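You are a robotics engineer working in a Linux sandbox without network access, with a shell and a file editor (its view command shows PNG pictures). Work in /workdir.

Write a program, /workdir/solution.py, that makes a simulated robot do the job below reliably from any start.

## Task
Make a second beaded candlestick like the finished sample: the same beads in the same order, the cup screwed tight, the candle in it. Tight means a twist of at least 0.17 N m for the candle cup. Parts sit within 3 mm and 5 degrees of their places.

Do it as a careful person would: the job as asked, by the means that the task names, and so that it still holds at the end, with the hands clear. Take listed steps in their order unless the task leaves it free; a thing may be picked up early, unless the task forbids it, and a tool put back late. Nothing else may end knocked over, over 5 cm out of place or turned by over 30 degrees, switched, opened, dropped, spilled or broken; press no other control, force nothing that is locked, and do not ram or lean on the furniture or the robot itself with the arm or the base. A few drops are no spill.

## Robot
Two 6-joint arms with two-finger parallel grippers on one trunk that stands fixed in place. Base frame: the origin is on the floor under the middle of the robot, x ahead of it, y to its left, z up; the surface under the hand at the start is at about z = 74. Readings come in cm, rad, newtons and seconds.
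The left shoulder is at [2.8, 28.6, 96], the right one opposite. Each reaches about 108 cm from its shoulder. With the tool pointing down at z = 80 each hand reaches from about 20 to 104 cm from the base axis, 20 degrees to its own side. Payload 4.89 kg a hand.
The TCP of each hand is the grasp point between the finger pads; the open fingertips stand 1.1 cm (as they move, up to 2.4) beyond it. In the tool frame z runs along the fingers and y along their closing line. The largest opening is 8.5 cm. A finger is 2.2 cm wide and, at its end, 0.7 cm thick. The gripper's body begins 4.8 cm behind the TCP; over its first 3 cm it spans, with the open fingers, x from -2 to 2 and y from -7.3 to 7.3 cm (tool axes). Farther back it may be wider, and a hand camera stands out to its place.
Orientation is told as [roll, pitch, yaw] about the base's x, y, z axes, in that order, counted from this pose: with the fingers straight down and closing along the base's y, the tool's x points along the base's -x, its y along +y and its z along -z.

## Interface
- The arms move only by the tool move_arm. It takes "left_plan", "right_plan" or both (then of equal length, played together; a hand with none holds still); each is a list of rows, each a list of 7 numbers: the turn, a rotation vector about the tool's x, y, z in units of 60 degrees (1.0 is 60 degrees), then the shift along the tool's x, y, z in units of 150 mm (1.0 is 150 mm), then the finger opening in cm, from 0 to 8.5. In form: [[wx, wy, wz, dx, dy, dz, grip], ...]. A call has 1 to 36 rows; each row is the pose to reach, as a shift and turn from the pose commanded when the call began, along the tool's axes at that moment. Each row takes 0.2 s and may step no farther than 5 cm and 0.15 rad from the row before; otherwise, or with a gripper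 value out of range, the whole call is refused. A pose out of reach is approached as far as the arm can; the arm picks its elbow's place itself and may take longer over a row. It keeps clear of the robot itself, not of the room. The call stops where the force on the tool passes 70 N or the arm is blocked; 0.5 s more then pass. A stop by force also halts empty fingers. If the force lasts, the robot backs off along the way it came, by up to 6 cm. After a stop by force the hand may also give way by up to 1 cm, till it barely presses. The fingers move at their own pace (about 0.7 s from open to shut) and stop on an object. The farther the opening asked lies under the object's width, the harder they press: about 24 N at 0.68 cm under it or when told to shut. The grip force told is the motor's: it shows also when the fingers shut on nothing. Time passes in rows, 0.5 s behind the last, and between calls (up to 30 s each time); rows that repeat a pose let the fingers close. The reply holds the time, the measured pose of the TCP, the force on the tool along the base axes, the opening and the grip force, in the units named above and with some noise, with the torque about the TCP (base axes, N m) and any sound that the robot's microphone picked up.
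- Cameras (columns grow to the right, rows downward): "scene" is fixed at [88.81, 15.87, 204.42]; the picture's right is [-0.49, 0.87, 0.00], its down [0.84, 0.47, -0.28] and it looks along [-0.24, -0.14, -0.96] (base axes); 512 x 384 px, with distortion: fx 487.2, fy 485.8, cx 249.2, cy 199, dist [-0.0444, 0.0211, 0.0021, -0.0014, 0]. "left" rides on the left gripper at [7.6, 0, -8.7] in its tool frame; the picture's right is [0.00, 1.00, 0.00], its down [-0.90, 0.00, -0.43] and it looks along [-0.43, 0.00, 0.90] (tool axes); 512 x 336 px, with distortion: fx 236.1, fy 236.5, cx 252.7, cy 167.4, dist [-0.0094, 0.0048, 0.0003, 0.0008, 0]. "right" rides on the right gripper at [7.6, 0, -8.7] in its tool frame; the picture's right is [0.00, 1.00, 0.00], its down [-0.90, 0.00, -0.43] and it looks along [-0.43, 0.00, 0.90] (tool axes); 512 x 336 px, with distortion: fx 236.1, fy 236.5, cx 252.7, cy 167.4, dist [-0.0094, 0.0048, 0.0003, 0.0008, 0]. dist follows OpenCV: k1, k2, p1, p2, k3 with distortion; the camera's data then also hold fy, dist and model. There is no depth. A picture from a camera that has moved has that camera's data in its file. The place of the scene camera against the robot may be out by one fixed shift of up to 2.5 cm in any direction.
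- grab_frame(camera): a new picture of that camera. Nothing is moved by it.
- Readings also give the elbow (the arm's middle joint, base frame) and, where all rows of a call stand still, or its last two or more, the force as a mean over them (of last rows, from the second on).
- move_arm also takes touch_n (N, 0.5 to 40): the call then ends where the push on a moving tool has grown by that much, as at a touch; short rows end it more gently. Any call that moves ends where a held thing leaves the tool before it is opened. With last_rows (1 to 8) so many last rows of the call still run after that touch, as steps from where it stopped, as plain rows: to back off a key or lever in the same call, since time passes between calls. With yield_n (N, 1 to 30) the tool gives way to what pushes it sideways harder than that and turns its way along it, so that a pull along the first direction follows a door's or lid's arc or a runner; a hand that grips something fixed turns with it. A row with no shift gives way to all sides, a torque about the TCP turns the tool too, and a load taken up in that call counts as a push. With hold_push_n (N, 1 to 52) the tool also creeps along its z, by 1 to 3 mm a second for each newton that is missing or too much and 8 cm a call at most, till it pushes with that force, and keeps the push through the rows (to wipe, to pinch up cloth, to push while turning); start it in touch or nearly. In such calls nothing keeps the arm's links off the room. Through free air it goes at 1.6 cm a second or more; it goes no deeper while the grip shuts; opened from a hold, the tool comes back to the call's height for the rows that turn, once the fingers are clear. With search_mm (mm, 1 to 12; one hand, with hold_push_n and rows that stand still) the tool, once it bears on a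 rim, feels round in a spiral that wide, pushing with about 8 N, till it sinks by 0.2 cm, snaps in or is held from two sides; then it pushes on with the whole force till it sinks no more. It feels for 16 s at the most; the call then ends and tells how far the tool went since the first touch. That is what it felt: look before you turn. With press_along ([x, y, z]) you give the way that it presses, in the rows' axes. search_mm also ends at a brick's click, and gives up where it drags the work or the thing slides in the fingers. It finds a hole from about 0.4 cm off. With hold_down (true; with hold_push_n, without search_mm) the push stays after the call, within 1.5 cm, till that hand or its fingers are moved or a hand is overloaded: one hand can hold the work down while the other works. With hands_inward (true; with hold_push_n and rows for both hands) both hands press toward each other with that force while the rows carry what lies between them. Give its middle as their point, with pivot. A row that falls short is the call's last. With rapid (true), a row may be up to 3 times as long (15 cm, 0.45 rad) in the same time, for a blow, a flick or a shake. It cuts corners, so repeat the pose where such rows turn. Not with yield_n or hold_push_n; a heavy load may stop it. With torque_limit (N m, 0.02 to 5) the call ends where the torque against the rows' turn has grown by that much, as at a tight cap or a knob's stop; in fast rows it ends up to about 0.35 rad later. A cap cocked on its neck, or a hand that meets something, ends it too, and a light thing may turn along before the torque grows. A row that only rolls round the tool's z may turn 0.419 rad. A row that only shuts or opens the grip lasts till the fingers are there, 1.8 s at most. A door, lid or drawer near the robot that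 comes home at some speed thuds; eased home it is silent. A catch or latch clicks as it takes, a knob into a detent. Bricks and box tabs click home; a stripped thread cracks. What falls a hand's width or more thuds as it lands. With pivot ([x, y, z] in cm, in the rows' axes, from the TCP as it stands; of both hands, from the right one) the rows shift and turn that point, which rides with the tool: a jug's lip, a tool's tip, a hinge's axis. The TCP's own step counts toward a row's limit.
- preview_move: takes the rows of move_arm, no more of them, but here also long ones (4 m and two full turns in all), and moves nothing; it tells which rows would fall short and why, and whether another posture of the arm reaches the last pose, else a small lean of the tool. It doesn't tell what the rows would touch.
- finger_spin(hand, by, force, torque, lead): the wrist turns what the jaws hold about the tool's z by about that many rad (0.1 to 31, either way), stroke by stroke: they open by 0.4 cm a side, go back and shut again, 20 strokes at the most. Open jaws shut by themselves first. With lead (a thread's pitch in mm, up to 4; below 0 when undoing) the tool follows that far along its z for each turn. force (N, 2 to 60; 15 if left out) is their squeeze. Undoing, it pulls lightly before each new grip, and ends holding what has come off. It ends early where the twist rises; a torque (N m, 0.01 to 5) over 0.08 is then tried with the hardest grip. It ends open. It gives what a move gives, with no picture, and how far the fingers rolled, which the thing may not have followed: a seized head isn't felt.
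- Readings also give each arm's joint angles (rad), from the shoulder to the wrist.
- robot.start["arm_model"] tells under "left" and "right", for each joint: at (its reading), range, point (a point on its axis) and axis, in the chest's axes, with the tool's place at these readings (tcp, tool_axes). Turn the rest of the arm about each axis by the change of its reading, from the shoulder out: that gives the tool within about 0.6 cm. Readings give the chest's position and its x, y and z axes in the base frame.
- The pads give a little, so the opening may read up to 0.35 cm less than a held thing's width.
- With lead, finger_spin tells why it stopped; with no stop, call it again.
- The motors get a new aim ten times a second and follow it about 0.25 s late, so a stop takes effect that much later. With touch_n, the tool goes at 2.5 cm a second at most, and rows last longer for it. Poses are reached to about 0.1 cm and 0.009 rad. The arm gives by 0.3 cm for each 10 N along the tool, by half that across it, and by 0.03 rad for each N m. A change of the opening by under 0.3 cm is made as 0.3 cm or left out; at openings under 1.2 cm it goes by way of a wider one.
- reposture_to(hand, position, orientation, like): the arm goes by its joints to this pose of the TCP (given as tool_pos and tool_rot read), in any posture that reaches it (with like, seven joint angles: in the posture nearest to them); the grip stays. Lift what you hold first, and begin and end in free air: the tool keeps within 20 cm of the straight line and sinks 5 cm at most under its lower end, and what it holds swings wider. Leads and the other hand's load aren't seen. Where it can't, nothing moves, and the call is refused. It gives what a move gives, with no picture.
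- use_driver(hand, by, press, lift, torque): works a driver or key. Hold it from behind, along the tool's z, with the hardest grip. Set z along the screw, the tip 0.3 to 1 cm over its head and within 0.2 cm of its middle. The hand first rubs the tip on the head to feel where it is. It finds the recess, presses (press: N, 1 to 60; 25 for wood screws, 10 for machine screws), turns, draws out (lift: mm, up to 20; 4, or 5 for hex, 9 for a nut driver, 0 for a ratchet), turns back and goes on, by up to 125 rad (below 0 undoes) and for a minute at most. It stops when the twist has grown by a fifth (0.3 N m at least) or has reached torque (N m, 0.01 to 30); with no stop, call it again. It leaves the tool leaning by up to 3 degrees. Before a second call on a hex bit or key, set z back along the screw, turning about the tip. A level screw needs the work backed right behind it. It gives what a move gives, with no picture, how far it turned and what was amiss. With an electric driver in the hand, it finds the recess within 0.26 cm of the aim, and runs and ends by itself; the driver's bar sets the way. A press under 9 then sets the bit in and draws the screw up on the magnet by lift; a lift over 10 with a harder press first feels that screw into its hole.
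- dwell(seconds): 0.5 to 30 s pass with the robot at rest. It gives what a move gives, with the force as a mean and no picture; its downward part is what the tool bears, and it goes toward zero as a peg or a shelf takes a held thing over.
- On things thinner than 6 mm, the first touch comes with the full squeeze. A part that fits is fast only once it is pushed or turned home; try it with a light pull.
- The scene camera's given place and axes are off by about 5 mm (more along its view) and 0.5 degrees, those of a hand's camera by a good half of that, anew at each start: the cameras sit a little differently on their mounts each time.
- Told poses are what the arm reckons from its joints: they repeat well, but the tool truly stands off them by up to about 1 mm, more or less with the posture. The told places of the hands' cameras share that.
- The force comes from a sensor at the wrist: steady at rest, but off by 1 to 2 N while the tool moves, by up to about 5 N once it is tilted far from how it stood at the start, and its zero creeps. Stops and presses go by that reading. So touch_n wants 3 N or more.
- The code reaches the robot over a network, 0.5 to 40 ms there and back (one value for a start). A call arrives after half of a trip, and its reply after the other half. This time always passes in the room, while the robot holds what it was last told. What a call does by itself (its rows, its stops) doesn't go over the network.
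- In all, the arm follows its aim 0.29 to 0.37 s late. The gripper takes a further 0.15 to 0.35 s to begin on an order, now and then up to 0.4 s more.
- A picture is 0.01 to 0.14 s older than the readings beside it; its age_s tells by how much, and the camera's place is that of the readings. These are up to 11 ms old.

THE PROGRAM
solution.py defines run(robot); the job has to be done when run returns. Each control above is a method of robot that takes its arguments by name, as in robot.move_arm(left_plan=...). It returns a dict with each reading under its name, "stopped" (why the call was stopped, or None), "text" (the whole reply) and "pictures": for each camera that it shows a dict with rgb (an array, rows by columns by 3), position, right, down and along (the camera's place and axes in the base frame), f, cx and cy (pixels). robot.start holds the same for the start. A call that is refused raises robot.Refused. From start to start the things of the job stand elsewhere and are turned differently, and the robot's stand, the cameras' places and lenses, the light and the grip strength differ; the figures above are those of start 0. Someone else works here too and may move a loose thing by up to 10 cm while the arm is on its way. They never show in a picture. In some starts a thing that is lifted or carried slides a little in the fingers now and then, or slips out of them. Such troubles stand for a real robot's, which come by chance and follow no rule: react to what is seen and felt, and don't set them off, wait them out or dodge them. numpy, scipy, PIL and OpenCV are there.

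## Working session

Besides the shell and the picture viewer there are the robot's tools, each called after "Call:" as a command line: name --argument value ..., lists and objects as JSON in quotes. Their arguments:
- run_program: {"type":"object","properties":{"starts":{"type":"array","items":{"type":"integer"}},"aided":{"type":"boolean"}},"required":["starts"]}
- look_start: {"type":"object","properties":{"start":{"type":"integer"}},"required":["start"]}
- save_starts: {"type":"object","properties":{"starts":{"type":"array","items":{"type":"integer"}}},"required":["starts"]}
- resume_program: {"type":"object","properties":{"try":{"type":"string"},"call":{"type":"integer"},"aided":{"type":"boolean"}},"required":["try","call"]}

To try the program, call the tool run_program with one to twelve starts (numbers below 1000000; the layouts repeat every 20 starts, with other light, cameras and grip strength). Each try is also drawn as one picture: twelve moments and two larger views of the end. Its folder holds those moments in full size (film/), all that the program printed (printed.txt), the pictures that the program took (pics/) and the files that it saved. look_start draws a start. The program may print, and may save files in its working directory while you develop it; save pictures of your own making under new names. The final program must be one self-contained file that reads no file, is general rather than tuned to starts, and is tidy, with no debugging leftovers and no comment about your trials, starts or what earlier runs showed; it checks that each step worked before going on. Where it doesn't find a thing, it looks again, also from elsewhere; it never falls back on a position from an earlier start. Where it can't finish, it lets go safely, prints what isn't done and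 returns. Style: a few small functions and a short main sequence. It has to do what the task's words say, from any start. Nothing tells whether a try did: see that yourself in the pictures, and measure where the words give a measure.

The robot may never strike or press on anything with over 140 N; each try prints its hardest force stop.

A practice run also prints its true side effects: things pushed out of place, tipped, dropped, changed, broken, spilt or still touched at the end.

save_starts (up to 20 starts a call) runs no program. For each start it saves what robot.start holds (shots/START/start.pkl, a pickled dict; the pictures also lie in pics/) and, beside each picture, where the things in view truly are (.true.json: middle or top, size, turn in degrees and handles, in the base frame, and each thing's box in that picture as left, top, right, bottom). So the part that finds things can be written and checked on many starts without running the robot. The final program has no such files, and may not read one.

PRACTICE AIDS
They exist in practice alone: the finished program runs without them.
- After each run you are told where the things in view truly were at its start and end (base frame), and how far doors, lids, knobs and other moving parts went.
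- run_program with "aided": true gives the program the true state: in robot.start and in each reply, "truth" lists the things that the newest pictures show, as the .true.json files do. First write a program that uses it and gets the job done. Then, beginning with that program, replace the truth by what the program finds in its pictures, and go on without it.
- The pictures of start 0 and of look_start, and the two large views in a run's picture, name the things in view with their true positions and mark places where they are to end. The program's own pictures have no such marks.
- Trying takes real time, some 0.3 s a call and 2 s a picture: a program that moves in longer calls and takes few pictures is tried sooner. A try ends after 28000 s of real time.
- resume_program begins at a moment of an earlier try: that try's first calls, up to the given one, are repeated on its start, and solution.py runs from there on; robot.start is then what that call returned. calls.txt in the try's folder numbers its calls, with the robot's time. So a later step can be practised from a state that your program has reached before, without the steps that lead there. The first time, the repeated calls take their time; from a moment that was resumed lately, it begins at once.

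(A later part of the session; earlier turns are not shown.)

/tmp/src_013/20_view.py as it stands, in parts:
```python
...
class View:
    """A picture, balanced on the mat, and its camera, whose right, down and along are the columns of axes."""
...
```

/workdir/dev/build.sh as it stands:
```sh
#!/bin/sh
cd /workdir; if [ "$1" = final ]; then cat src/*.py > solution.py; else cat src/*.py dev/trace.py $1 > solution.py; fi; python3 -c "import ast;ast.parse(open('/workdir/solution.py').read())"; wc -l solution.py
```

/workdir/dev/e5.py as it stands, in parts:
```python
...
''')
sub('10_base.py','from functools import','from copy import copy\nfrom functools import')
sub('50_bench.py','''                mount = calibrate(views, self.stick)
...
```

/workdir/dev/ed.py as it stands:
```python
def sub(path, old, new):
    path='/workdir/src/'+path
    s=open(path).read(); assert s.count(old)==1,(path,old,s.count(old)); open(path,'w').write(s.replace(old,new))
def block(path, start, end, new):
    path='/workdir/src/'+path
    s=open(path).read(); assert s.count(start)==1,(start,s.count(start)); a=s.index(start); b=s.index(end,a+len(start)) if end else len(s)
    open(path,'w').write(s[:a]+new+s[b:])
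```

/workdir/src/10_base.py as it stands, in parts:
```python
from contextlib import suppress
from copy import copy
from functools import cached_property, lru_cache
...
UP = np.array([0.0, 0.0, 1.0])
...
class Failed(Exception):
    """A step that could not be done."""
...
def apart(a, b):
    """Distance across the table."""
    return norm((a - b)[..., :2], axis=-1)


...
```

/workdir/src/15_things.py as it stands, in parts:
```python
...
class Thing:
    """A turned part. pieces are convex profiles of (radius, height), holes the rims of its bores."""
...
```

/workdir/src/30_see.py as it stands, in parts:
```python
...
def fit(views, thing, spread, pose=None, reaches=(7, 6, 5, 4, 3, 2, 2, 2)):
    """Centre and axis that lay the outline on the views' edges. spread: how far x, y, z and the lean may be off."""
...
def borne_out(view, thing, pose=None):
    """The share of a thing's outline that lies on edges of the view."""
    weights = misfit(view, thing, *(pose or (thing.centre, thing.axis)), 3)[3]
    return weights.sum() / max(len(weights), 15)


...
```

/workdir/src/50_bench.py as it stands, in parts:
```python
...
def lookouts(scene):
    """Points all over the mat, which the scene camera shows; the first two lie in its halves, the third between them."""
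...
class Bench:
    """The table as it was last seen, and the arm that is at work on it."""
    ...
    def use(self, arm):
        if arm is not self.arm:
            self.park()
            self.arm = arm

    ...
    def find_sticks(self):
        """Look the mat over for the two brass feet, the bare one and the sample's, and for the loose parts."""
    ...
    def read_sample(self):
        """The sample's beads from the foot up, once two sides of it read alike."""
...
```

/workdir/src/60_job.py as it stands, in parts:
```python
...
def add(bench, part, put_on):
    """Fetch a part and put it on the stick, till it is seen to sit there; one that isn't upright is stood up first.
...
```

```bash
cd /workdir && cat dev/ed.py; sed -n '478p;660p;820p' solution.py; awk 'length>120' solution.py | wc -l; awk 'length>120 {print FILENAME":"FNR": "$0}' src/*.py; cat dev/trace.py
```

```text
def sub(path, old, new):
    path='/workdir/src/'+path
    s=open(path).read(); assert s.count(old)==1,(path,old,s.count(old)); open(path,'w').write(s.replace(old,new))
def block(path, start, end, new):
    path='/workdir/src/'+path
    s=open(path).read(); assert s.count(start)==1,(start,s.count(start)); a=s.index(start); b=s.index(end,a+len(start)) if end else len(s)
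    open(path,'w').write(s[:a]+new+s[b:])
    return [np.concatenate([np.multiply(cloud, (x, y, 1)) for x in (-1, 1)]) for y in (-1, 1) for cloud in (pad, link, palm)]
        """Joint angles that raise the tool straight up by 2 cm a rung; beyond its reach the arm rises from the shoulder."""
                poses = [fit([view], stick.foot, (0.5, 0.5, 0.01, 0.001), (start, UP)) for start in (stick.centre, seen[0])]
8
src/15_things.py:78:     cup = Thing("cup", "yellow", [[(0.7, -1.8), (0.75, -1.75), (0.75, -0.8)], [(0.75, -0.8), (1.9, -0.45), (1.9, -0.31)],
src/40_arm.py:31:     return [np.concatenate([np.multiply(cloud, (x, y, 1)) for x in (-1, 1)]) for y in (-1, 1) for cloud in (pad, link, palm)]
src/40_arm.py:112:             azimuth = np.arctan2(wrist[..., 1], wrist[..., 0]) - np.arcsin(self.across[2] / norm(wrist[..., :2], axis=-1))
src/40_arm.py:213:         """Joint angles that raise the tool straight up by 2 cm a rung; beyond its reach the arm rises from the shoulder."""
src/50_bench.py:13:     """Points all over the mat, which the scene camera shows; the first two lie in its halves, the third between them."""
src/50_bench.py:117:                 poses = [fit([view], stick.foot, (0.5, 0.5, 0.01, 0.001), (start, UP)) for start in (stick.centre, seen[0])]
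src/50_bench.py:118:                 centre = poses[np.argmax([borne_out(view, stick.foot, pose) for pose in poses] + np.array([0.05, 0]))][0]
src/60_job.py:46:     """The best grasp that the arm can come to and lift from, unlike those that failed: its rotation, place and start."""


# ------------------------------------------------ dev trace
import sys, functools, traceback, time as _time, pickle as _pk
_out=open('notes.txt','w'); _S={'T':{},'clock':0,'calls':0,'pics':0,'log':[]}
def _say(*a): print(f"{_S['clock']:6.1f} c{_S['calls']} p{_S['pics']}",*a,file=_out,flush=True)
def _tn(t):
    w=t.name.split()
    return {'cup':'candle cup','foot':'bare candlestick foot','sample':'finished sample candlestick'}.get(t.name) or (f'small {w[0]} bead' if len(w)>1 and w[1]=='small' else t.name)
def _r(x,n=2): return np.round(np.array(x,float),n).tolist()
def _err(t):
    if t.centre is None: return f'{t.name} None'
    s=f"{t.name} {_r(t.centre)} tilt {np.degrees(np.arccos(np.clip(t.axis[2],-1,1))):.1f}"
    T=_S['T'].get(_tn(t))
    return s+(f" err {_r((t.centre-T['centre'])[:2 if isinstance(t,Stick) else 3])} true tilt {T['tilt']}" if T else '')
class _Robot:
    def __init__(s,r): s.r=r; s.start=r.start; s.Refused=r.Refused
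    def __getattr__(s,n):
        def call(**k):
            rep=getattr(s.r,n)(**k); _S['calls']+=1; _S['clock']=rep.get('clock',_S['clock'])
            for t in rep.get('truth') or []: _S['T'][t['name']]=t
            if n=='grab_frame': _S['pics']+=1
            if rep.get('heard'): _say('   heard',rep['heard'])
            if rep.get('stopped') and 'touch_n' not in k or 'left the' in str(rep.get('stopped')): _say('   STOP',n,rep['stopped'])
            if n=='finger_spin': _say('   spin',[l for l in rep['text'].split('\n') if 'rad' in l][:2],rep[k['hand']+'_tool_pos'])
            return rep
        return call
def _wrap(owner,name,after):
    f=getattr(owner,name) if isinstance(owner,type) else globals()[name]
    @functools.wraps(f)
    def g(*a,**k):
        try: r=f(*a,**k)
        except Failed as e: _say(name,'FAILED',e); raise
        m=after(r,*a,**k)
        if m: _say(name,m)
        return r
    setattr(owner,name,g) if isinstance(owner,type) else globals().__setitem__(name,g)
def _snap(r,arm):
    _S['log'].append(dict(pic=_S['pics'],call=_S['calls'],cam=arm.name,pose=arm.measured,w=float(arm.reading('grip_width')),mount=arm.mount,truth=dict(_S['T'])))
    _pk.dump(_S['log'],open('log.pkl','wb'))
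_wrap(Arm,'snap',_snap)
_wrap(Bench,'find_sticks',lambda r,b:[_err(s) for s in b.sticks])
_wrap(Bench,'follow_sticks',lambda r,b,v:r and ['MOVED']+[_err(s) for s in b.sticks])
_wrap(Bench,'calibrate',lambda r,b:(b.arm.name,_r(b.arm.mount,3),_err(b.stick)))
_wrap(Bench,'locate',lambda r,b,p,*a:(b.arm.name,_err(p),round(p.score,2),round(float(borne_out(r,p)),2)))
_wrap(Bench,'shows_on_stick',lambda r,b,p,*a:(p.name,r))
_wrap(None,'read_beads',lambda r,*a:str(r and [p.name[:-5] for p in r]))
_wrap(None,'measure',lambda r,v,p,*a:len(v)>1 and (_err(p),_r([borne_out(x,p) for x in v])))
_wrap(None,'best_grasp',lambda r,b,p,*a:(f"yaw {np.degrees(np.arctan2(-r[0][0,1],r[0][1,1])):.0f} pitch {np.degrees(np.arcsin(r[0][2,0])):.0f} off",_r((p.centre-r[1])@r[0])))
_wrap(None,'pick_up',lambda r,b,p,*a:(_err(p),'offset',_r(b.arm.offset),'stem',_r(b.arm.stem),float(b.arm.reading('grip_width'))))
_wrap(None,'set_down',lambda r,b:_r(b.arm.pos))
_wrap(None,'aim',lambda r,b:(_err(b.arm.held),_err(b.stick),'offset',_r(b.arm.offset),'stem',_r(b.arm.stem)))
_wrap(None,'feel',lambda r,arm,m,d:(_r(m),round(float(r),2),_r(arm.reading('force'),1)))
_wrap(None,"shown_at",lambda r,v,p,c:sys._getframe(2).f_code.co_name=="<genexpr>" and (p.name,round(float(r),2)))
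_wrap(None,"check_hold",lambda r,arm,v:(_r((arm.held.centre-arm.measured[0])@arm.measured[1]-arm.offset),round(float(borne_out(v,arm.held)),2)))
_wrap(None,'let_go',lambda r,arm,*a:_r(arm.pos))
_wrap(None,'add',lambda r,b,p,*a:p.name+' DONE\n')
_run=run
def run(robot):
    try: _run(_Robot(robot))
    except Exception: traceback.print_exc(file=_out); _out.flush(); print(traceback.format_exc()[-600:])
    _say('END')
```

```bash
cd /workdir && cp -r src dev/src_before_tidy && python3 - <<'E'
import sys; sys.path.insert(0,'dev')
from ed import *
sub('10_base.py','from contextlib import suppress\n','''"""Builds a second beaded candlestick after the sample: the beads in its order, the cup screwed tight, the candle in it.

Parts are found by their colour and measured by fitting their outlines to the pictures of the hands' cameras.
Lengths are in cm and places in the base frame, unless told otherwise.
"""
from contextlib import suppress
''')
sub('15_things.py','''    cup = Thing("cup", "yellow", [[(0.7, -1.8), (0.75, -1.75), (0.75, -0.8)], [(0.75, -0.8), (1.9, -0.45), (1.9, -0.31)],
                                  [(1.44, -0.31), (1.44, 1.7), (1.36, 1.78)]], [(1.135, 1.74), (0.3, -1.8)],
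                (0, 102, 180), (2.88, 0.0))
''','''    nut = [(0.7, -1.8), (0.75, -1.75), (0.75, -0.8)]
    dish = [(0.75, -0.8), (1.9, -0.45), (1.9, -0.31)]
    socket = [(1.44, -0.31), (1.44, 1.7), (1.36, 1.78)]
    cup = Thing("cup", "yellow", [nut, dish, socket], [(1.135, 1.74), (0.3, -1.8)], (0, 102, 180), (2.88, 0.0))
''')
sub('40_arm.py','''    return [np.concatenate([np.multiply(cloud, (x, y, 1)) for x in (-1, 1)]) for y in (-1, 1) for cloud in (pad, link, palm)]
''','''    return [np.concatenate([np.multiply(cloud, (x, y, 1)) for x in (-1, 1)])
            for y in (-1, 1) for cloud in (pad, link, palm)]
''')
sub('40_arm.py','''            azimuth = np.arctan2(wrist[..., 1], wrist[..., 0]) - np.arcsin(self.across[2] / norm(wrist[..., :2], axis=-1))
''','''            azimuth = np.arctan2(wrist[..., 1], wrist[..., 0]) - np.arcsin(self.across[2] / apart(wrist, 0))
''')
sub('40_arm.py','''"""Joint angles that raise the tool straight up by 2 cm a rung; beyond its reach the arm rises from the shoulder."""''',
 '''"""Joint angles that raise the tool straight up by 2 cm a rung; beyond its reach, from the shoulder."""''')
sub('50_bench.py','''"""Points all over the mat, which the scene camera shows; the first two lie in its halves, the third between them."""''',
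 '''"""Points all over the mat, as the scene camera shows it: the middles of its halves, its middle, its margins."""''')
sub('50_bench.py','''                poses = [fit([view], stick.foot, (0.5, 0.5, 0.01, 0.001), (start, UP)) for start in (stick.centre, seen[0])]
                centre = poses[np.argmax([borne_out(view, stick.foot, pose) for pose in poses] + np.array([0.05, 0]))][0]
''','''                old, new = (fit([view], stick.foot, (0.5, 0.5, 0.01, 0.001), (start, UP))
                            for start in (stick.centre, seen[0]))
                centre, _ = new if borne_out(view, stick.foot, new) > borne_out(view, stick.foot, old) + 0.05 else old
''')
sub('60_job.py','''"""The best grasp that the arm can come to and lift from, unlike those that failed: its rotation, place and start."""''',
 '''"""Rotation, place and start of the best grasp that the arm can come to and lift from, unlike those that failed."""''')
block('60_job.py','def run(robot):',None,'''def withdraw(bench):
    """Set down what is still held and draw the hand clear."""
    for step in (recover, Bench.park):
        try:
            step(bench)
        except (Failed, bench.arm.robot.Refused) as trouble:
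            print(f"The hand is not clear: {trouble}.")


def run(robot):
    bench, beads = Bench(robot), []
    try:
        bench.lookouts = lookouts(View(robot.start["pictures"]["scene"]))
        bench.use(bench.arms[1])
        bench.find_sticks()
        beads = bench.read_sample()
        for part in beads:
            add(bench, part, thread_bead)
        if not add(bench, bench.cup, screw_cup):
            raise Failed("the cup did not come tight")
        add(bench, bench.candle, set_candle)
        print("The candlestick is finished.")
    except (Failed, robot.Refused) as trouble:
        missing = [part.name for part in (*beads, bench.cup, bench.candle) if part not in bench.stick.parts]
        print(f"The candlestick is not finished: {trouble}. Not fitted: {'all beads, ' * (not beads)}"
              f"{', '.join(missing)}.")
    withdraw(bench)
''')
E
awk 'length>120 {print FILENAME":"FNR": "$0}' src/*.py; sh dev/build.sh; cat dev/fake.py | tail -40
```

```text
1271 solution.py
            if n in s.held:
                t,o,a=s.held[n]; c=p+R@o; low=c[2]-t.depth(R@a); d=apart(c,s.stick.centre); top=74+s.level.top
                floor=74 if d>1.5 else top-.09 if d>.13 else top-(9 if t.is_bead else .45 if t.name=='cup' else 2)
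                if low<floor and p[2]<s.pose[n][0][2]-1e-3:
                    p=p+UP*(floor-low); s.pose[n]=p,R; t.centre=p+R@o; return s.reply('touch')
                t.centre,t.axis=c,R@a
            s.pose[n]=p,R
            if n in s.held and r[6]>s.w[n]: s.drop(n)
            if n not in s.held:
                wide=s.w[n]; s.w[n]=r[6]
                for t in s.parts:
                    o=(t.centre-p)@R
                    if r[6]==0 and abs(o[0])<2.2 and abs(o[1])<.6 and 0<o[2]<2.6: o[1]=0; s.held[n]=t,o,t.axis@R; s.w[n]=wide-1.2; t.centre=p+R@o
        return s.reply()
    def finger_spin(s,hand,**k):
        if hand in s.held: s.drop(hand)
        s.w[hand]=3.7; s.clock+=100; return s.reply(text='the twist at the wrist rose to the torque asked for')
    def grab_frame(s,camera):
        p,R=s.pose[camera]; a=R@np.array([[0,1,0],[-.9028,0,-.43],[-.43,0,.9028]]).T
        pic=dict(position=p+R@[7.6,0,-8.7],right=a[:,0],down=a[:,1],along=a[:,2],f=236.,cx=253.,cy=167.,rgb=np.ones((336,512,3))*MAT_RGB)
        v=View(pic); im=np.full((336*3,512*3,3),rgb('wood'),np.uint8)
        def fill(pts,col):
            pts=pts[(pts-v.eye)@v.axes[:,2]>2]
            if len(pts)>2: cv2.fillConvexPoly(im,cv2.convexHull(((v.pixels(pts)*3+1)*8).round().astype(np.int32)),col,8,3)
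        fill(s.mat,tuple(map(float,MAT_RGB)))
        for t in s.T.values():
            if 'board' in t['name']: fill(np.array([(a,b,0) for a in np.linspace(-7.5,7.5,9) for b in np.linspace(-11,11,9)])@turn(UP*np.radians(t['yaw'])).T+(*t['centre'][:2],74.6),rgb(t['name'].split()[0]))
        items=[]
        for t in s.parts+s.show+[s.stick,s.sample]:
            for i,pc in enumerate(t.pieces):
                if t is s.sample and i: continue
                if t is s.stick and i: pc=np.maximum(pc,(0,min(s.level.level,18.4)))
                z=(t.centre+t.axis*pc[:,1].mean())[2]; items.append((z,surface(pc,t.centre,t.axis),tuple(x*(1-.17*i) for x in rgb(t.colour))))
            for r,z in t.holes:
                if np.sign(z)*unit(v.eye-t.centre-z*t.axis)@t.axis>.05: items.append((t.centre[2]+max(abs(z*t.axis[2]),.5),surface([(r,z)],t.centre,t.axis),(60,45,15)))
        for _,pts,col in sorted(items,key=lambda i:i[0]): fill(pts,col)
        pic['rgb']=(cv2.resize(im,(512,336),interpolation=cv2.INTER_AREA)+rng.normal(0,1.5,(336,512,3))).clip(0,255).astype(np.uint8)
        cv2.imwrite(f'{_S["pics"]+1:03d}.png',pic['rgb'][...,::-1])
        return s.reply(pictures={camera:pic})
t0=time.time(); F=Fake(); run(F); print(N,'stack',len(F.level.parts),'clock',round(F.clock),'cpu',round(time.time()-t0),'pics',_S['pics'],'calls',_S['calls'])
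```

```bash
cd /workdir && (python3 dev/fake.py 14 2>&1 | tail -3 &  python3 dev/fake.py 17 2>&1 | tail -3; wait) && sh dev/build.sh final && grep -n "open(\|pickle\|truth" solution.py
```

```text
The candlestick is finished.
14 stack 10 clock 625 cpu 40 pics 88 calls 298
The candlestick is finished.
17 stack 10 clock 727 cpu 52 pics 104 calls 361
1209 solution.py
```

Call:
run_program --starts '[594,596,597,600,606,611,618,627,629,644,661,682]'

```text
start 594: the program ran to its end; ended at 666 s after 317 calls; force stops 0; side effects: none; picture: runs/026_start594/film.png
truly, at the start (base frame, cm): bare candlestick foot middle [58.9, -4.0, 83.3], turned -147.0 degrees; black disc bead middle [51.5, -16.8, 75.2], turned 22.0 degrees; teal round bead middle [81.4, 16.4, 75.2], turned -130.0 degrees; small yellow bead middle [64.3, 9.4, 75.5], turned -99.0 degrees; white barrel bead middle [51.8, -35.0, 75.3], turned -22.0 degrees; pink disc bead middle [84.7, -1.8, 75.0], turned -66.0 degrees; purple round bead middle [47.5, -13.0, 75.8], turned 116.0 degrees; small orange bead middle [77.8, -3.4, 75.5], turned -20.0 degrees; white disc bead middle [77.9, 20.3, 74.6], turned 39.0 degrees; candle middle [49.4, -29.8, 78.9], turned 45.0 degrees; candle cup middle [56.7, -27.0, 76.4], turned 9.0 degrees; finished sample candlestick middle [66.1, -31.7, 88.0], turned -138.0 degrees; red round bead middle [72.8, 3.4, 75.8], turned 45.0 degrees; beige bead board middle [75.3, 6.0, 74.6], turned -135.0 degrees; small green bead middle [44.5, -24.8, 75.5], turned 45.0 degrees; grey bead board middle [47.0, -22.3, 75.0], turned -135.0 degrees
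truly, at the end (base frame, cm): bare candlestick foot middle [58.9, -4.1, 83.3], turned -147.0 degrees; black disc bead middle [58.9, -4.1, 77.0], turned 67.0 degrees; teal round bead middle [58.9, -4.0, 78.9], turned -133.0 degrees; small yellow bead middle [58.9, -4.1, 81.1], turned -117.0 degrees; white barrel bead middle [58.9, -4.1, 83.4], turned 24.0 degrees; pink disc bead middle [58.9, -4.1, 85.3], turned -85.0 degrees; purple round bead middle [59.0, -4.1, 87.2], turned 147.0 degrees; small orange bead middle [58.9, -4.1, 89.4], turned -42.0 degrees; white disc bead middle [58.9, -4.1, 91.0], turned 16.0 degrees; candle middle [58.9, -4.1, 97.5], turned 60.0 degrees; candle cup middle [58.9, -4.1, 93.5], turned -20.0 degrees
Trying again: the white barrel bead has slid in the fingers.
The candlestick is finished.

start 596: the program ran to its end; ended at 725 s after 338 calls; force stops 0; side effects: none; picture: runs/026_start596/film.png
truly, at the start (base frame, cm): bare candlestick foot middle [75.9, -1.2, 83.3], turned -90.0 degrees; black disc bead middle [60.3, -8.7, 75.2], turned 45.0 degrees; teal round bead middle [92.8, 9.5, 75.8], turned -27.0 degrees; small yellow bead middle [80.2, 11.8, 75.5], turned 76.0 degrees; white barrel bead middle [50.9, -10.7, 75.9], turned -22.0 degrees; pink disc bead middle [88.7, 29.4, 74.6], turned -164.0 degrees; purple round bead middle [56.9, -4.3, 75.8], turned -70.0 degrees; small orange bead middle [90.9, 4.8, 75.5], turned 46.0 degrees; white disc bead middle [82.5, 18.0, 75.2], turned -95.0 degrees; candle middle [60.1, -18.7, 78.9], turned 45.0 degrees; candle cup middle [70.3, -13.4, 76.4], turned 169.0 degrees; finished sample candlestick middle [78.3, -22.5, 88.0], turned -105.0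 degrees; small green bead middle [55.2, -13.8, 75.5], turned 45.0 degrees; grey bead board middle [57.7, -11.2, 75.0], turned -135.0 degrees; red round bead middle [85.8, 9.6, 75.8], turned 46.0 degrees
truly, at the end (base frame, cm): bare candlestick foot middle [75.8, -1.2, 83.3], turned -90.0 degrees; black disc bead middle [75.8, -1.2, 77.0], turned 75.0 degrees; teal round bead middle [75.8, -1.2, 78.9], turned -121.0 degrees; small yellow bead middle [75.9, -1.2, 81.1], turned 111.0 degrees; white barrel bead middle [75.8, -1.3, 83.4], turned 17.0 degrees; pink disc bead middle [75.9, -1.3, 85.3], turned 134.0 degrees; purple round bead middle [75.8, -1.2, 87.2], turned -96.0 degrees; small orange bead middle [75.8, -1.2, 89.4], turned -66.0 degrees; white disc bead middle [75.8, -1.2, 91.0], turned -132.0 degrees; candle middle [75.8, -1.2, 97.5], turned 15.0 degrees; candle cup middle [75.8, -1.2, 93.5], turned 135.0 degrees
Trying again: the yellow small bead has slid in the fingers.
The candlestick is finished.

start 597: the program ran to its end; ended at 855 s after 434 calls; force stops 0; side effects: none; picture: runs/026_start597/film.png
truly, at the start (base frame, cm): bare candlestick foot middle [79.2, 2.9, 83.3], turned -115.0 degrees; black disc bead middle [65.5, -2.1, 75.2], turned 19.0 degrees; teal round bead middle [102.6, 22.7, 75.2], turned 20.0 degrees; small yellow bead middle [76.8, 21.8, 75.1], turned 27.0 degrees; white barrel bead middle [49.9, -14.1, 75.3], turned -143.0 degrees; pink disc bead middle [90.2, 33.8, 74.6], turned 40.0 degrees; purple round bead middle [59.3, 2.3, 75.8], turned 76.0 degrees; small orange bead middle [93.9, 8.4, 75.5], turned 37.0 degrees; white disc bead middle [90.9, 20.6, 75.2], turned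 137.0 degrees; candle middle [63.6, -15.6, 78.9], turned 45.0 degrees; candle cup middle [75.3, -5.8, 75.8], turned -52.0 degrees; small green bead middle [58.6, -10.7, 75.5], turned 45.0 degrees; grey bead board middle [61.2, -8.1, 75.0], turned -135.0 degrees; finished sample candlestick middle [78.9, -21.5, 88.0], turned -165.0 degrees; red round bead middle [87.8, 14.4, 75.8], turned 44.0 degrees; beige bead board middle [90.4, 16.9, 74.6], turned -136.0 degrees
truly, at the end (base frame, cm): bare candlestick foot middle [79.1, 2.9, 83.3], turned -116.0 degrees; black disc bead middle [79.2, 3.0, 77.0], turned 69.0 degrees; teal round bead middle [79.2, 3.0, 78.9], turned -42.0 degrees; small yellow bead middle [79.2, 2.9, 81.1], turned -138.0 degrees; white barrel bead middle [79.1, 2.9, 83.4], turned 144.0 degrees; pink disc bead middle [79.1, 3.0, 85.3], turned -18.0 degrees; purple round bead middle [79.1, 3.0, 87.2], turned 50.0 degrees; small orange bead middle [79.1, 3.0, 89.4], turned -91.0 degrees; white disc bead middle [79.1, 2.9, 91.0], turned 113.0 degrees; candle middle [79.1, 2.9, 97.5], turned -3.0 degrees; candle cup middle [79.1, 2.9, 93.5], turned 89.0 degrees
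The candlestick is finished.

start 600: the program ran to its end; ended at 862 s after 378 calls; force stops 0; side effects: none; picture: runs/026_start600/film.png
truly, at the start (base frame, cm): bare candlestick foot middle [63.4, -6.4, 83.3], turned 100.0 degrees; black disc bead middle [52.6, -14.0, 75.2], turned 26.0 degrees; teal round bead middle [91.7, 12.8, 75.2], turned 23.0 degrees; small yellow bead middle [71.8, 8.2, 75.5], turned -50.0 degrees; white barrel bead middle [54.7, -32.1, 75.3], turned -136.0 degrees; pink disc bead middle [85.0, 15.6, 75.0], turned -110.0 degrees; purple round bead middle [48.2, -11.3, 75.8], turned 45.0 degrees; small orange bead middle [84.4, -5.3, 74.9], turned 149.0 degrees; white disc bead middle [76.2, 20.7, 75.2], turned -136.0 degrees; candle middle [53.0, -26.2, 78.9], turned 45.0 degrees; candle cup middle [65.0, -25.4, 75.8], turned -117.0 degrees; finished sample candlestick middle [69.2, -31.8, 88.0], turned -148.0 degrees; red round bead middle [76.3, 7.0, 75.8], turned 45.0 degrees; beige bead board middle [78.8, 9.5, 74.6], turned -135.0 degrees; small green bead middle [48.0, -21.3, 75.5], turned 45.0 degrees; grey bead board middle [50.6, -18.8, 75.0], turned -135.0 degrees
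truly, at the end (base frame, cm): bare candlestick foot middle [63.4, -6.4, 83.3], turned 100.0 degrees; black disc bead middle [63.4, -6.4, 77.0], turned -14.0 degrees; teal round bead middle [63.4, -6.4, 78.9], turned -41.0 degrees; small yellow bead middle [63.3, -6.4, 81.1], turned -91.0 degrees; white barrel bead middle [63.4, -6.4, 83.4], turned -82.0 degrees; pink disc bead middle [63.4, -6.4, 85.3], turned -125.0 degrees; purple round bead middle [63.4, -6.4, 87.2], turned 45.0 degrees; small orange bead middle [63.4, -6.4, 89.4], turned -175.0 degrees; white disc bead middle [63.5, -6.4, 91.0], turned 180.0 degrees; candle middle [63.4, -6.5, 97.5], turned 53.0 degrees; candle cup middle [63.4, -6.4, 93.5], turned -100.0 degrees
Trying again: the black disc bead was not gripped.
Trying again: the pink disc bead slipped out of the fingers.
Trying again: the cup was not gripped.
The candlestick is finished.

start 606: the program ran to its end; ended at 711 s after 334 calls; force stops 0; side effects: none; picture: runs/026_start606/film.png
truly, at the start (base frame, cm): bare candlestick foot middle [60.9, 0.9, 83.3], turned 111.0 degrees; black disc bead middle [50.2, -8.3, 75.2], turned -128.0 degrees; teal round bead middle [75.8, 17.0, 75.8], turned 46.0 degrees; small yellow bead middle [64.9, 17.9, 75.5], turned 31.0 degrees; white barrel bead middle [39.0, -23.3, 75.3], turned 138.0 degrees; pink disc bead middle [84.7, 20.3, 74.6], turned 25.0 degrees; purple round bead middle [43.0, -3.9, 75.8], turned 102.0 degrees; small orange bead middle [73.3, -0.6, 75.1], turned -93.0 degrees; white disc bead middle [77.5, 27.6, 74.6], turned 73.0 degrees; candle middle [48.3, -21.4, 78.9], turned 44.0 degrees; candle cup middle [58.7, -10.2, 75.8],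 turned 55.0 degrees; finished sample candlestick middle [67.3, -27.1, 88.0], turned -101.0 degrees; small green bead middle [43.4, -16.3, 75.5], turned 44.0 degrees; grey bead board middle [46.0, -13.8, 75.0], turned -136.0 degrees; red round bead middle [72.8, 10.5, 75.8], turned 45.0 degrees; beige bead board middle [75.3, 13.1, 74.6], turned -135.0 degrees
truly, at the end (base frame, cm): bare candlestick foot middle [60.9, 0.9, 83.3], turned 110.0 degrees; black disc bead middle [60.9, 1.0, 77.0], turned -98.0 degrees; teal round bead middle [60.9, 0.9, 78.9], turned 28.0 degrees; small yellow bead middle [60.9, 0.9, 81.1], turned 18.0 degrees; white barrel bead middle [60.9, 0.9, 83.4], turned 145.0 degrees; pink disc bead middle [60.9, 0.9, 85.3], turned 13.0 degrees; purple round bead middle [61.0, 0.9, 87.2], turned 77.0 degrees; small orange bead middle [61.0, 0.9, 89.4], turned -152.0 degrees; white disc bead middle [60.9, 1.0, 91.0], turned 52.0 degrees; candle middle [60.9, 0.9, 97.5], turned 37.0 degrees; candle cup middle [60.9, 0.9, 93.5], turned -137.0 degrees
The candlestick is finished.

start 611: the program ran to its end; ended at 699 s after 331 calls; force stops 0; side effects: none; picture: runs/026_start611/film.png
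truly, at the start (base frame, cm): bare candlestick foot middle [72.0, 9.8, 83.3], turned 123.0 degrees; black disc bead middle [55.6, 3.1, 75.2], turned 44.0 degrees; teal round bead middle [90.4, 34.9, 75.2], turned -170.0 degrees; small yellow bead middle [70.2, 36.1, 74.9], turned -78.0 degrees; white barrel bead middle [50.3, -7.3, 75.9], turned -35.0 degrees; pink disc bead middle [92.3, 21.1, 75.2], turned 157.0 degrees; purple round bead middle [50.9, 12.0, 75.8], turned 134.0 degrees; small orange bead middle [74.5, 25.1, 75.5], turned 31.0 degrees; white disc bead middle [84.5, 41.9, 74.6], turned 102.0 degrees; candle middle [55.3, -7.0, 78.9], turned 44.0 degrees; candle cup middle [67.0, -6.7, 75.8], turned -147.0 degrees; small green bead middle [50.4, -1.9, 75.5], turned 44.0 degrees; grey bead board middle [53.0, 0.6, 75.0], turned -136.0 degrees; finished sample candlestick middle [77.3, -12.2, 88.0], turned -123.0 degrees; red round bead middle [79.8, 24.7, 75.8], turned 45.0 degrees; beige bead board middle [82.4, 27.2, 74.6], turned -135.0 degrees
truly, at the end (base frame, cm): bare candlestick foot middle [72.0, 9.8, 83.3], turned 123.0 degrees; black disc bead middle [72.0, 9.9, 77.0], turned 45.0 degrees; teal round bead middle [72.0, 9.8, 78.9], turned 171.0 degrees; small yellow bead middle [72.0, 9.8, 81.1], turned -87.0 degrees; white barrel bead middle [72.0, 9.8, 83.4], turned -42.0 degrees; pink disc bead middle [72.0, 9.8, 85.3], turned 81.0 degrees; purple round bead middle [72.0, 9.9, 87.2], turned 140.0 degrees; small orange bead middle [72.0, 9.9, 89.4], turned 17.0 degrees; white disc bead middle [71.9, 9.9, 91.0], turned 79.0 degrees; candle middle [72.0, 9.8, 97.5], turned 65.0 degrees; candle cup middle [72.0, 9.8, 93.5], turned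 7.0 degrees
The candlestick is finished.

start 618: the program ran to its end; ended at 902 s after 461 calls; force stops 0; side effects: none; picture: runs/026_start618/film.png
truly, at the start (base frame, cm): bare candlestick foot middle [62.3, 5.1, 83.3], turned -149.0 degrees; black disc bead middle [50.0, -5.8, 75.2], turned 45.0 degrees; teal round bead middle [91.4, 20.8, 75.2], turned 51.0 degrees; small yellow bead middle [63.0, 28.9, 74.9], turned -169.0 degrees; white barrel bead middle [32.9, -10.4, 75.3], turned 18.0 degrees; pink disc bead middle [85.2, 18.7, 75.2], turned -69.0 degrees; purple round bead middle [45.1, -0.9, 75.8], turned 45.0 degrees; small orange bead middle [75.6, 11.1, 75.5], turned -126.0 degrees; white disc bead middle [73.5, 29.7, 75.2], turned 175.0 degrees; candle middle [49.9, -15.9, 78.9], turned 45.0 degrees; candle cup middle [59.5, -5.0, 75.8], turned 93.0 degrees; finished sample candlestick middle [66.2, -16.8, 88.0], turned -150.0 degrees; small green bead middle [44.9, -10.9, 75.5], turned 45.0 degrees; red round bead middle [72.5, 17.0, 75.8], turned 48.0 degrees; grey bead board middle [47.5, -8.4, 75.0], turned -135.0 degrees; beige bead board middle [74.9, 19.7, 74.6], turned -132.0 degrees
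truly, at the end (base frame, cm): bare candlestick foot middle [62.3, 5.1, 83.3], turned -149.0 degrees; black disc bead middle [62.2, 5.0, 77.0], turned 52.0 degrees; teal round bead middle [62.2, 5.1, 78.9], turned -4.0 degrees; small yellow bead middle [62.3, 5.1, 81.1], turned 168.0 degrees; white barrel bead middle [62.2, 5.1, 83.4], turned 0.0 degrees; pink disc bead middle [62.2, 5.1, 85.3], turned -67.0 degrees; purple round bead middle [62.2, 5.1, 87.2], turned 54.0 degrees; small orange bead middle [62.2, 5.1, 89.4], turned -148.0 degrees; white disc bead middle [62.2, 5.1, 91.0], turned 145.0 degrees; candle middle [62.3, 5.0, 97.5], turned -3.0 degrees; candle cup middle [62.3, 5.1, 93.5], turned 28.0 degrees
Trying again: the candle did not go on.
The candlestick is finished.

start 627: the program ran to its end; ended at 831 s after 409 calls; force stops 0; side effects: none; picture: runs/026_start627/film.png
truly, at the start (base frame, cm): bare candlestick foot middle [62.5, -1.8, 83.3], turned -117.0 degrees; black disc bead middle [53.1, -16.2, 75.2], turned 45.0 degrees; teal round bead middle [90.0, 3.0, 75.2], turned -106.0 degrees; small yellow bead middle [66.1, 18.1, 74.9], turned 104.0 degrees; white barrel bead middle [47.2, -32.0, 75.3], turned 63.0 degrees; pink disc bead middle [83.6, 21.1, 74.6], turned -67.0 degrees; purple round bead middle [49.0, -9.1, 75.8], turned -12.0 degrees; small orange bead middle [77.2, -6.4, 75.1], turned 5.0 degrees; white disc bead middle [94.0, 10.9, 74.6], turned -1.0 degrees; candle middle [53.0, -26.2, 78.9], turned 45.0 degrees; candle cup middle [60.5, -23.7, 76.4], turned 169.0 degrees; finished sample candlestick middle [75.0, -28.2, 88.0], turned -158.0 degrees; red round bead middle [75.9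, 6.8, 75.8], turned 46.0 degrees; small green bead middle [48.0, -21.3, 75.5], turned 45.0 degrees; beige bead board middle [78.4, 9.4, 74.6], turned -134.0 degrees; grey bead board middle [50.6, -18.7, 75.0], turned -135.0 degrees
truly, at the end (base frame, cm): bare candlestick foot middle [62.5, -1.8, 83.3], turned -117.0 degrees; black disc bead middle [62.4, -1.8, 77.0], turned 66.0 degrees; teal round bead middle [62.5, -1.9, 78.9], turned -154.0 degrees; small yellow bead middle [62.5, -1.9, 81.1], turned 79.0 degrees; white barrel bead middle [62.5, -1.8, 83.4], turned 103.0 degrees; pink disc bead middle [62.5, -1.9, 85.3], turned -84.0 degrees; purple round bead middle [62.5, -1.9, 87.2], turned -34.0 degrees; small orange bead middle [62.5, -1.8, 89.4], turned -126.0 degrees; white disc bead middle [62.5, -1.9, 91.0], turned -91.0 degrees; candle middle [62.5, -1.8, 97.5], turned 77.0 degrees; candle cup middle [62.5, -1.8, 93.5], turned 131.0 degrees
Trying again: the cup has slid in the fingers.
The candlestick is finished.

start 629: the program ran to its end; ended at 755 s after 343 calls; force stops 0; side effects: none; picture: runs/026_start629/film.png
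truly, at the start (base frame, cm): bare candlestick foot middle [70.1, 7.0, 83.3], turned -74.0 degrees; black disc bead middle [58.8, -3.2, 75.2], turned 37.0 degrees; teal round bead middle [85.6, 31.2, 75.2], turned -138.0 degrees; small yellow bead middle [74.9, 22.5, 75.5], turned 45.0 degrees; white barrel bead middle [52.5, -20.9, 75.3], turned 168.0 degrees; pink disc bead middle [87.0, 11.7, 75.2], turned -144.0 degrees; purple round bead middle [51.1, 1.5, 75.8], turned 46.0 degrees; small orange bead middle [82.4, 36.1, 74.9], turned 107.0 degrees; white disc bead middle [90.7, 28.0, 74.6], turned 81.0 degrees; candle middle [56.2, -13.5, 78.9], turned 46.0 degrees; candle cup middle [66.1, -8.2, 76.4], turned -118.0 degrees; finished sample candlestick middle [79.4, -18.2, 88.0], turned -149.0 degrees; small green bead middle [51.1, -8.6, 75.5], turned 46.0 degrees; grey bead board middle [53.6, -6.0, 75.0], turned -134.0 degrees; red round bead middle [79.8, 17.6, 75.8], turned 45.0 degrees; beige bead board middle [82.4, 20.1, 74.6], turned -135.0 degrees
truly, at the end (base frame, cm): bare candlestick foot middle [70.1, 7.0, 83.3], turned -74.0 degrees; black disc bead middle [70.1, 7.0, 77.0], turned 49.0 degrees; teal round bead middle [70.1, 6.9, 78.9], turned 169.0 degrees; small yellow bead middle [70.1, 7.0, 81.1], turned 28.0 degrees; pink disc bead middle [70.1, 7.0, 85.3], turned -169.0 degrees; white disc bead middle [70.1, 7.0, 91.0], turned 44.0 degrees; candle middle [70.1, 7.0, 97.5], turned 22.0 degrees; candle cup middle [70.1, 7.0, 93.5], turned -19.0 degrees
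Trying again: the teal round bead is not where it was seen.
Trying again: the purple round bead has slid in the fingers.
The candlestick is finished.

start 644: the program ran to its end; ended at 588 s after 298 calls; force stops 0; side effects: none; picture: runs/026_start644/film.png
truly, at the start (base frame, cm): bare candlestick foot middle [60.7, 19.0, 83.3], turned -3.0 degrees; black disc bead middle [59.5, 2.8, 75.2], turned -159.0 degrees; teal round bead middle [83.4, 32.9, 75.8], turned -19.0 degrees; small yellow bead middle [69.2, 33.2, 75.5], turned 59.0 degrees; white barrel bead middle [41.8, -3.0, 75.3], turned -61.0 degrees; pink disc bead middle [83.9, 42.1, 74.6], turned 176.0 degrees; purple round bead middle [50.7, 10.0, 75.8], turned 41.0 degrees; small orange bead middle [79.8, 20.8, 75.5], turned 84.0 degrees; white disc bead middle [74.3, 31.5, 75.2], turned -122.0 degrees; candle middle [54.4, -5.3, 78.9], turned 41.0 degrees; candle cup middle [46.4, 15.0, 75.8], turned -41.0 degrees; small green bead middle [49.8, 0.0, 75.5], turned 41.0 degrees; grey bead board middle [52.6, 2.3, 75.0], turned -139.0 degrees; finished sample candlestick middle [77.3, -7.8, 88.0], turned -117.0 degrees; red round bead middle [77.0, 26.5, 75.8], turned 48.0 degrees; beige bead board middle [79.5, 29.2, 74.6], turned -132.0 degrees
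truly, at the end (base frame, cm): bare candlestick foot middle [65.1, 14.5, 83.3], turned -4.0 degrees; black disc bead middle [65.0, 14.5, 77.0], turned -126.0 degrees; teal round bead middle [65.0, 14.5, 78.9], turned -56.0 degrees; small yellow bead middle [65.0, 14.6, 81.1], turned 28.0 degrees; white barrel bead middle [65.0, 14.5, 83.4], turned -38.0 degrees; pink disc bead middle [65.1, 14.5, 85.3], turned 153.0 degrees; purple round bead middle [65.0, 14.5, 87.2], turned 44.0 degrees; small orange bead middle [65.0, 14.6, 89.4], turned 92.0 degrees; white disc bead middle [65.0, 14.6, 91.0], turned -123.0 degrees; candle middle [65.1, 14.5, 97.5], turned 47.0 degrees; candle cup middle [65.1, 14.5, 93.5], turned -48.0 degrees
The candlestick is finished.

start 661: the program ran to its end; ended at 802 s after 420 calls; force stops 0; side effects: none; picture: runs/026_start661/film.png
truly, at the start (base frame, cm): bare candlestick foot middle [41.9, 37.0, 83.3], turned -71.0 degrees; black disc bead middle [45.4, 21.6, 75.2], turned 95.0 degrees; teal round bead middle [40.2, 68.2, 75.2], turned 2.0 degrees; small yellow bead middle [31.1, 44.6, 74.9], turned 156.0 degrees; white barrel bead middle [45.5, 8.1, 75.2], turned -174.0 degrees; pink disc bead middle [48.7, 68.6, 74.6], turned -95.0 degrees; purple round bead middle [32.3, 25.4, 75.2], turned 92.0 degrees; small orange bead middle [55.0, 50.2, 75.5], turned -169.0 degrees; white disc bead middle [47.6, 58.4, 75.2], turned -78.0 degrees; candle middle [53.0, 15.1, 78.9], turned 95.0 degrees; candle cup middle [52.4, 22.3, 76.4], turned 95.0 degrees; red round bead middle [45.3, 52.1, 75.8], turned 95.0 degrees; beige bead board middle [45.0, 55.7, 74.6], turned -85.0 degrees; small green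 bead middle [46.1, 14.5, 75.5], turned 95.0 degrees; finished sample candlestick middle [65.3, 25.7, 88.0], turned -102.0 degrees; grey bead board middle [45.7, 18.0, 75.0], turned -85.0 degrees
truly, at the end (base frame, cm): bare candlestick foot middle [41.9, 37.0, 83.3], turned -71.0 degrees; black disc bead middle [41.9, 37.0, 77.0], turned 121.0 degrees; teal round bead middle [41.9, 37.0, 78.9], turned -47.0 degrees; small yellow bead middle [41.9, 37.0, 81.1], turned 64.0 degrees; white barrel bead middle [41.9, 37.0, 83.4], turned -165.0 degrees; pink disc bead middle [41.9, 36.9, 85.3], turned -130.0 degrees; purple round bead middle [42.0, 37.1, 87.2], turned 138.0 degrees; small orange bead middle [41.9, 37.0, 89.4], turned -177.0 degrees; white disc bead middle [41.9, 37.0, 91.0], turned -102.0 degrees; candle middle [41.9, 37.0, 97.5], turned 125.0 degrees; candle cup middle [41.9, 37.0, 93.5], turned 123.0 degrees; beige bead board middle [45.0, 55.7, 74.6], turned -85.0 degrees; red round bead middle [45.3, 52.1, 75.8], turned 95.0 degrees; crank handle middle [56.5, 87.9, 75.9], turned -90.0 degrees
Trying again: the white barrel bead is not where it was seen.
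The candlestick is finished.

start 682: the program ran to its end; ended at 738 s after 374 calls; force stops 0; side effects: none; picture: runs/026_start682/film.png
truly, at the start (base frame, cm): bare candlestick foot middle [64.5, -1.2, 83.3], turned 148.0 degrees; black disc bead middle [56.8, -14.3, 75.0], turned -117.0 degrees; teal round bead middle [86.7, 4.2, 75.8], turned 76.0 degrees; small yellow bead middle [67.7, 12.3, 75.5], turned 26.0 degrees; white barrel bead middle [41.7, -14.0, 75.9], turned -43.0 degrees; pink disc bead middle [82.3, 14.7, 75.2], turned -121.0 degrees; purple round bead middle [48.6, -7.3, 75.8], turned -119.0 degrees; small orange bead middle [85.6, -2.9, 74.9], turned -130.0 degrees; white disc bead middle [94.3, 11.0, 74.6], turned 135.0 degrees; candle middle [51.7, -27.0, 78.9], turned 39.0 degrees; candle cup middle [65.1, -19.6, 75.8], turned 121.0 degrees; finished sample candlestick middle [75.8, -29.5, 88.0], turned -136.0 degrees; small green bead middle [47.3, -21.6, 75.5], turned 39.0 degrees; grey bead board middle [50.1, -19.3, 75.0], turned -141.0 degrees; red round bead middle [75.7, 7.4, 75.8], turned 40.0 degrees; beige bead board middle [78.4, 9.8, 74.6], turned -140.0 degrees
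truly, at the end (base frame, cm): bare candlestick foot middle [64.4, -1.2, 83.3], turned 148.0 degrees; black disc bead middle [64.5, -1.2, 77.0], turned -107.0 degrees; teal round bead middle [64.4, -1.2, 78.9], turned 51.0 degrees; small yellow bead middle [64.4, -1.3, 81.1], turned 25.0 degrees; white barrel bead middle [64.5, -1.2, 83.4], turned 22.0 degrees; pink disc bead middle [64.4, -1.2, 85.3], turned -114.0 degrees; purple round bead middle [64.4, -1.2, 87.2], turned -123.0 degrees; small orange bead middle [64.4, -1.2, 89.4], turned -158.0 degrees; white disc bead middle [64.5, -1.2, 91.0], turned 56.0 degrees; candle middle [64.4, -1.2, 97.5], turned 54.0 degrees; candle cup middle [64.4, -1.2, 93.5], turned 134.0 degrees
Trying again: the cup slipped out of the fingers.
The candlestick is finished.
```

```bash
cd /workdir/runs && ls 026_start618 | head; ls 026_start618/pics | wc -l; for d in 026_start*; do echo $d; grep -n "finger_spin" $d/calls.txt | cut -c1-260; done | head -70
```

```text
calls.txt
film
film.png
pics
printed.txt
solution.py
202
026_start594
285:285 558.0 s finger_spin
286:286 603.1 s finger_spin
289:289 619.0 s finger_spin
026_start596
306:306 611.6 s finger_spin
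307:307 660.2 s finger_spin
310:310 677.2 s finger_spin
026_start597
402:402 742.5 s finger_spin
403:403 790.3 s finger_spin
406:406 807.1 s finger_spin
026_start600
346:346 748.4 s finger_spin
347:347 795.6 s finger_spin
350:350 812.9 s finger_spin
026_start606
302:302 606.9 s finger_spin
303:303 644.6 s finger_spin
306:306 661.3 s finger_spin
026_start611
299:299 587.9 s finger_spin
300:300 634.2 s finger_spin
303:303 651.1 s finger_spin
026_start618
282:282 567.4 s finger_spin
283:283 614.5 s finger_spin
286:286 630.7 s finger_spin
026_start627
348:348 684.4 s finger_spin
349:349 720.7 s finger_spin
352:352 737.6 s finger_spin
026_start629
311:311 628.1 s finger_spin
312:312 688.5 s finger_spin
315:315 706.2 s finger_spin
026_start644
238:238 443.6 s finger_spin
239:239 489.9 s finger_spin
242:242 506.1 s finger_spin
026_start661
296:296 569.9 s finger_spin
297:297 617.6 s finger_spin
300:300 633.6 s finger_spin
026_start682
338:338 632.6 s finger_spin
339:339 668.6 s finger_spin
342:342 684.4 s finger_spin
```

View /workdir/runs/026_start618/film.png

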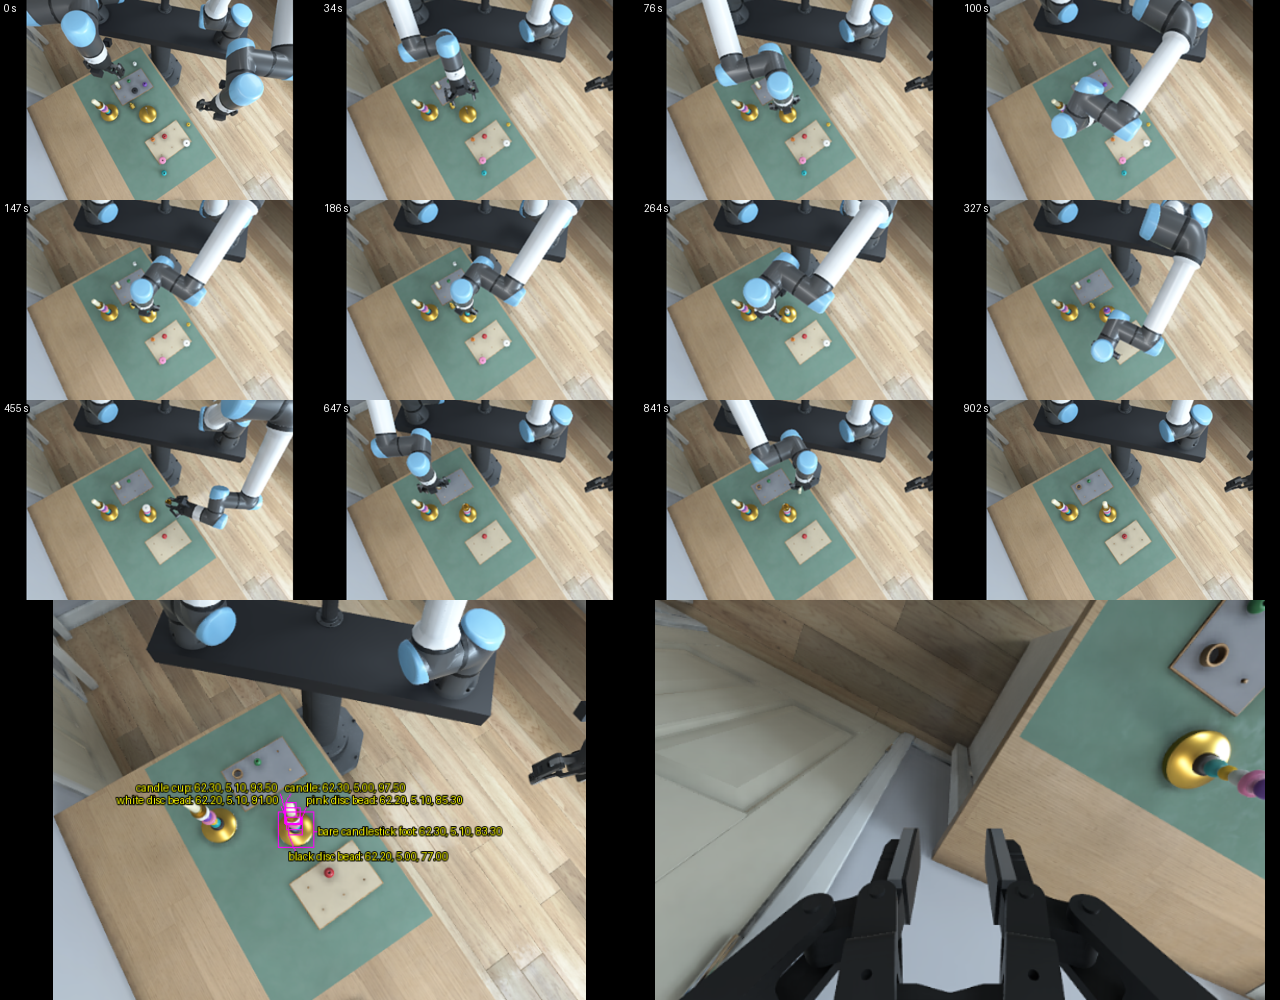

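```bash
cd /workdir/runs/026_start618 && sed -n '286,461p' calls.txt | awk '{printf "%s:%s:%s  ", $1,$2,substr($4,1,4)} END{print ""}'; ls pics | tail -60 | tr '\n' ' '
```

```text
286:630.7:fing  287:632.0:move  288:633.6:move  289:636.2:move  290:636.2:grab  291:640.3:move  292:643.8:move  293:643.8:grab  294:647.1:move  295:647.1:grab  296:649.9:move  297:649.9:grab  298:651.7:move  299:656.2:move  300:657.5:move  301:657.5:grab  302:659.2:move  303:663.0:move  304:663.0:grab  305:665.0:move  306:665.1:grab  307:666.3:move  308:667.4:move  309:669.5:move  310:672.1:move  311:673.0:move  312:674.1:move  313:675.0:move  314:677.6:move  315:678.5:move  316:679.6:move  317:680.5:move  318:683.3:move  319:684.1:move  320:685.2:move  321:686.1:move  322:688.9:move  323:689.8:move  324:690.9:move  325:691.8:move  326:694.6:move  327:695.5:move  328:696.6:move  329:697.5:move  330:700.2:move  331:701.1:move  332:702.2:move  333:703.1:move  334:705.8:move  335:706.7:move  336:707.8:move  337:708.7:move  338:711.4:move  339:712.3:move  340:713.4:move  341:714.3:move  342:717.0:move  343:717.9:move  344:719.0:move  345:719.9:move  346:722.6:move  347:723.5:move  348:724.6:move  349:725.5:move  350:728.0:move  351:729.0:move  352:730.0:move  353:730.9:move  354:733.7:move  355:734.6:move  356:735.7:move  357:736.6:move  358:739.4:move  359:740.3:move  360:741.4:move  361:742.3:move  362:745.0:move  363:745.9:move  364:747.0:move  365:747.9:move  366:750.7:move  367:751.6:move  368:752.7:move  369:753.6:move  370:756.3:move  371:757.2:move  372:758.2:move  373:759.1:move  374:761.6:move  375:762.5:move  376:763.6:move  377:764.5:move  378:767.3:move  379:768.2:move  380:769.3:move  381:770.2:move  382:772.7:move  383:773.6:move  384:774.7:move  385:775.6:move  386:778.5:move  387:779.4:move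  388:780.4:move  389:781.3:move  390:784.1:move  391:785.0:move  392:786.1:move  393:787.0:move  394:789.7:move  395:790.6:move  396:791.7:move  397:792.6:move  398:795.3:move  399:796.2:move  400:797.3:move  401:798.2:move  402:801.3:move  403:802.2:move  404:803.3:move  405:804.1:move  406:807.0:move  407:807.9:move  408:809.0:move  409:809.9:move  410:812.4:move  411:813.3:move  412:814.4:move  413:815.3:move  414:818.0:move  415:818.9:move  416:820.0:move  417:820.9:move  418:823.7:move  419:824.5:move  420:825.6:move  421:826.5:move  422:829.4:move  423:830.4:move  424:834.0:move  425:836.1:move  426:838.4:move  427:839.7:move  428:841.4:move  429:846.7:move  430:850.6:move  431:850.7:grab  432:853.9:move  433:853.9:grab  434:856.4:move  435:856.4:grab  436:858.2:move  437:862.6:move  438:863.9:move  439:864.0:grab  440:865.7:move  441:869.0:move  442:869.0:grab  443:871.0:move  444:871.1:grab  445:872.2:move  446:873.3:move  447:875.4:move  448:877.6:move  449:878.5:move  450:879.6:move  451:880.5:move  452:882.6:move  453:883.5:move  454:884.5:move  455:885.4:move  456:890.5:move  457:892.0:move  458:893.7:move  459:897.9:move  460:897.9:grab  461:901.9:move  
253_left.json 253_left.png 263_left.json 263_left.png 265_left.json 265_left.png 267_left.json 267_left.png 270_left.json 270_left.png 274_left.json 274_left.png 283_left.json 283_left.png 285_left.json 285_left.png 287_left.json 287_left.png 291_left.json 291_left.png 300_left.json 300_left.png 302_left.json 302_left.png 304_left.json 304_left.png 309_left.json 309_left.png 312_left.json 312_left.png 314_left.json 314_left.png 333_left.json 333_left.png 336_right.json 336_right.png 339_right.json 339_right.png 341_right.json 341_right.png 345_right.json 345_right.png 348_right.json 348_right.png 350_right.json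 350_right.png 480_left.json 480_left.png 482_left.json 482_left.png 484_left.json 484_left.png 488_left.json 488_left.png 491_left.json 491_left.png 493_left.json 493_left.png 510_left.json 510_left.png 
```

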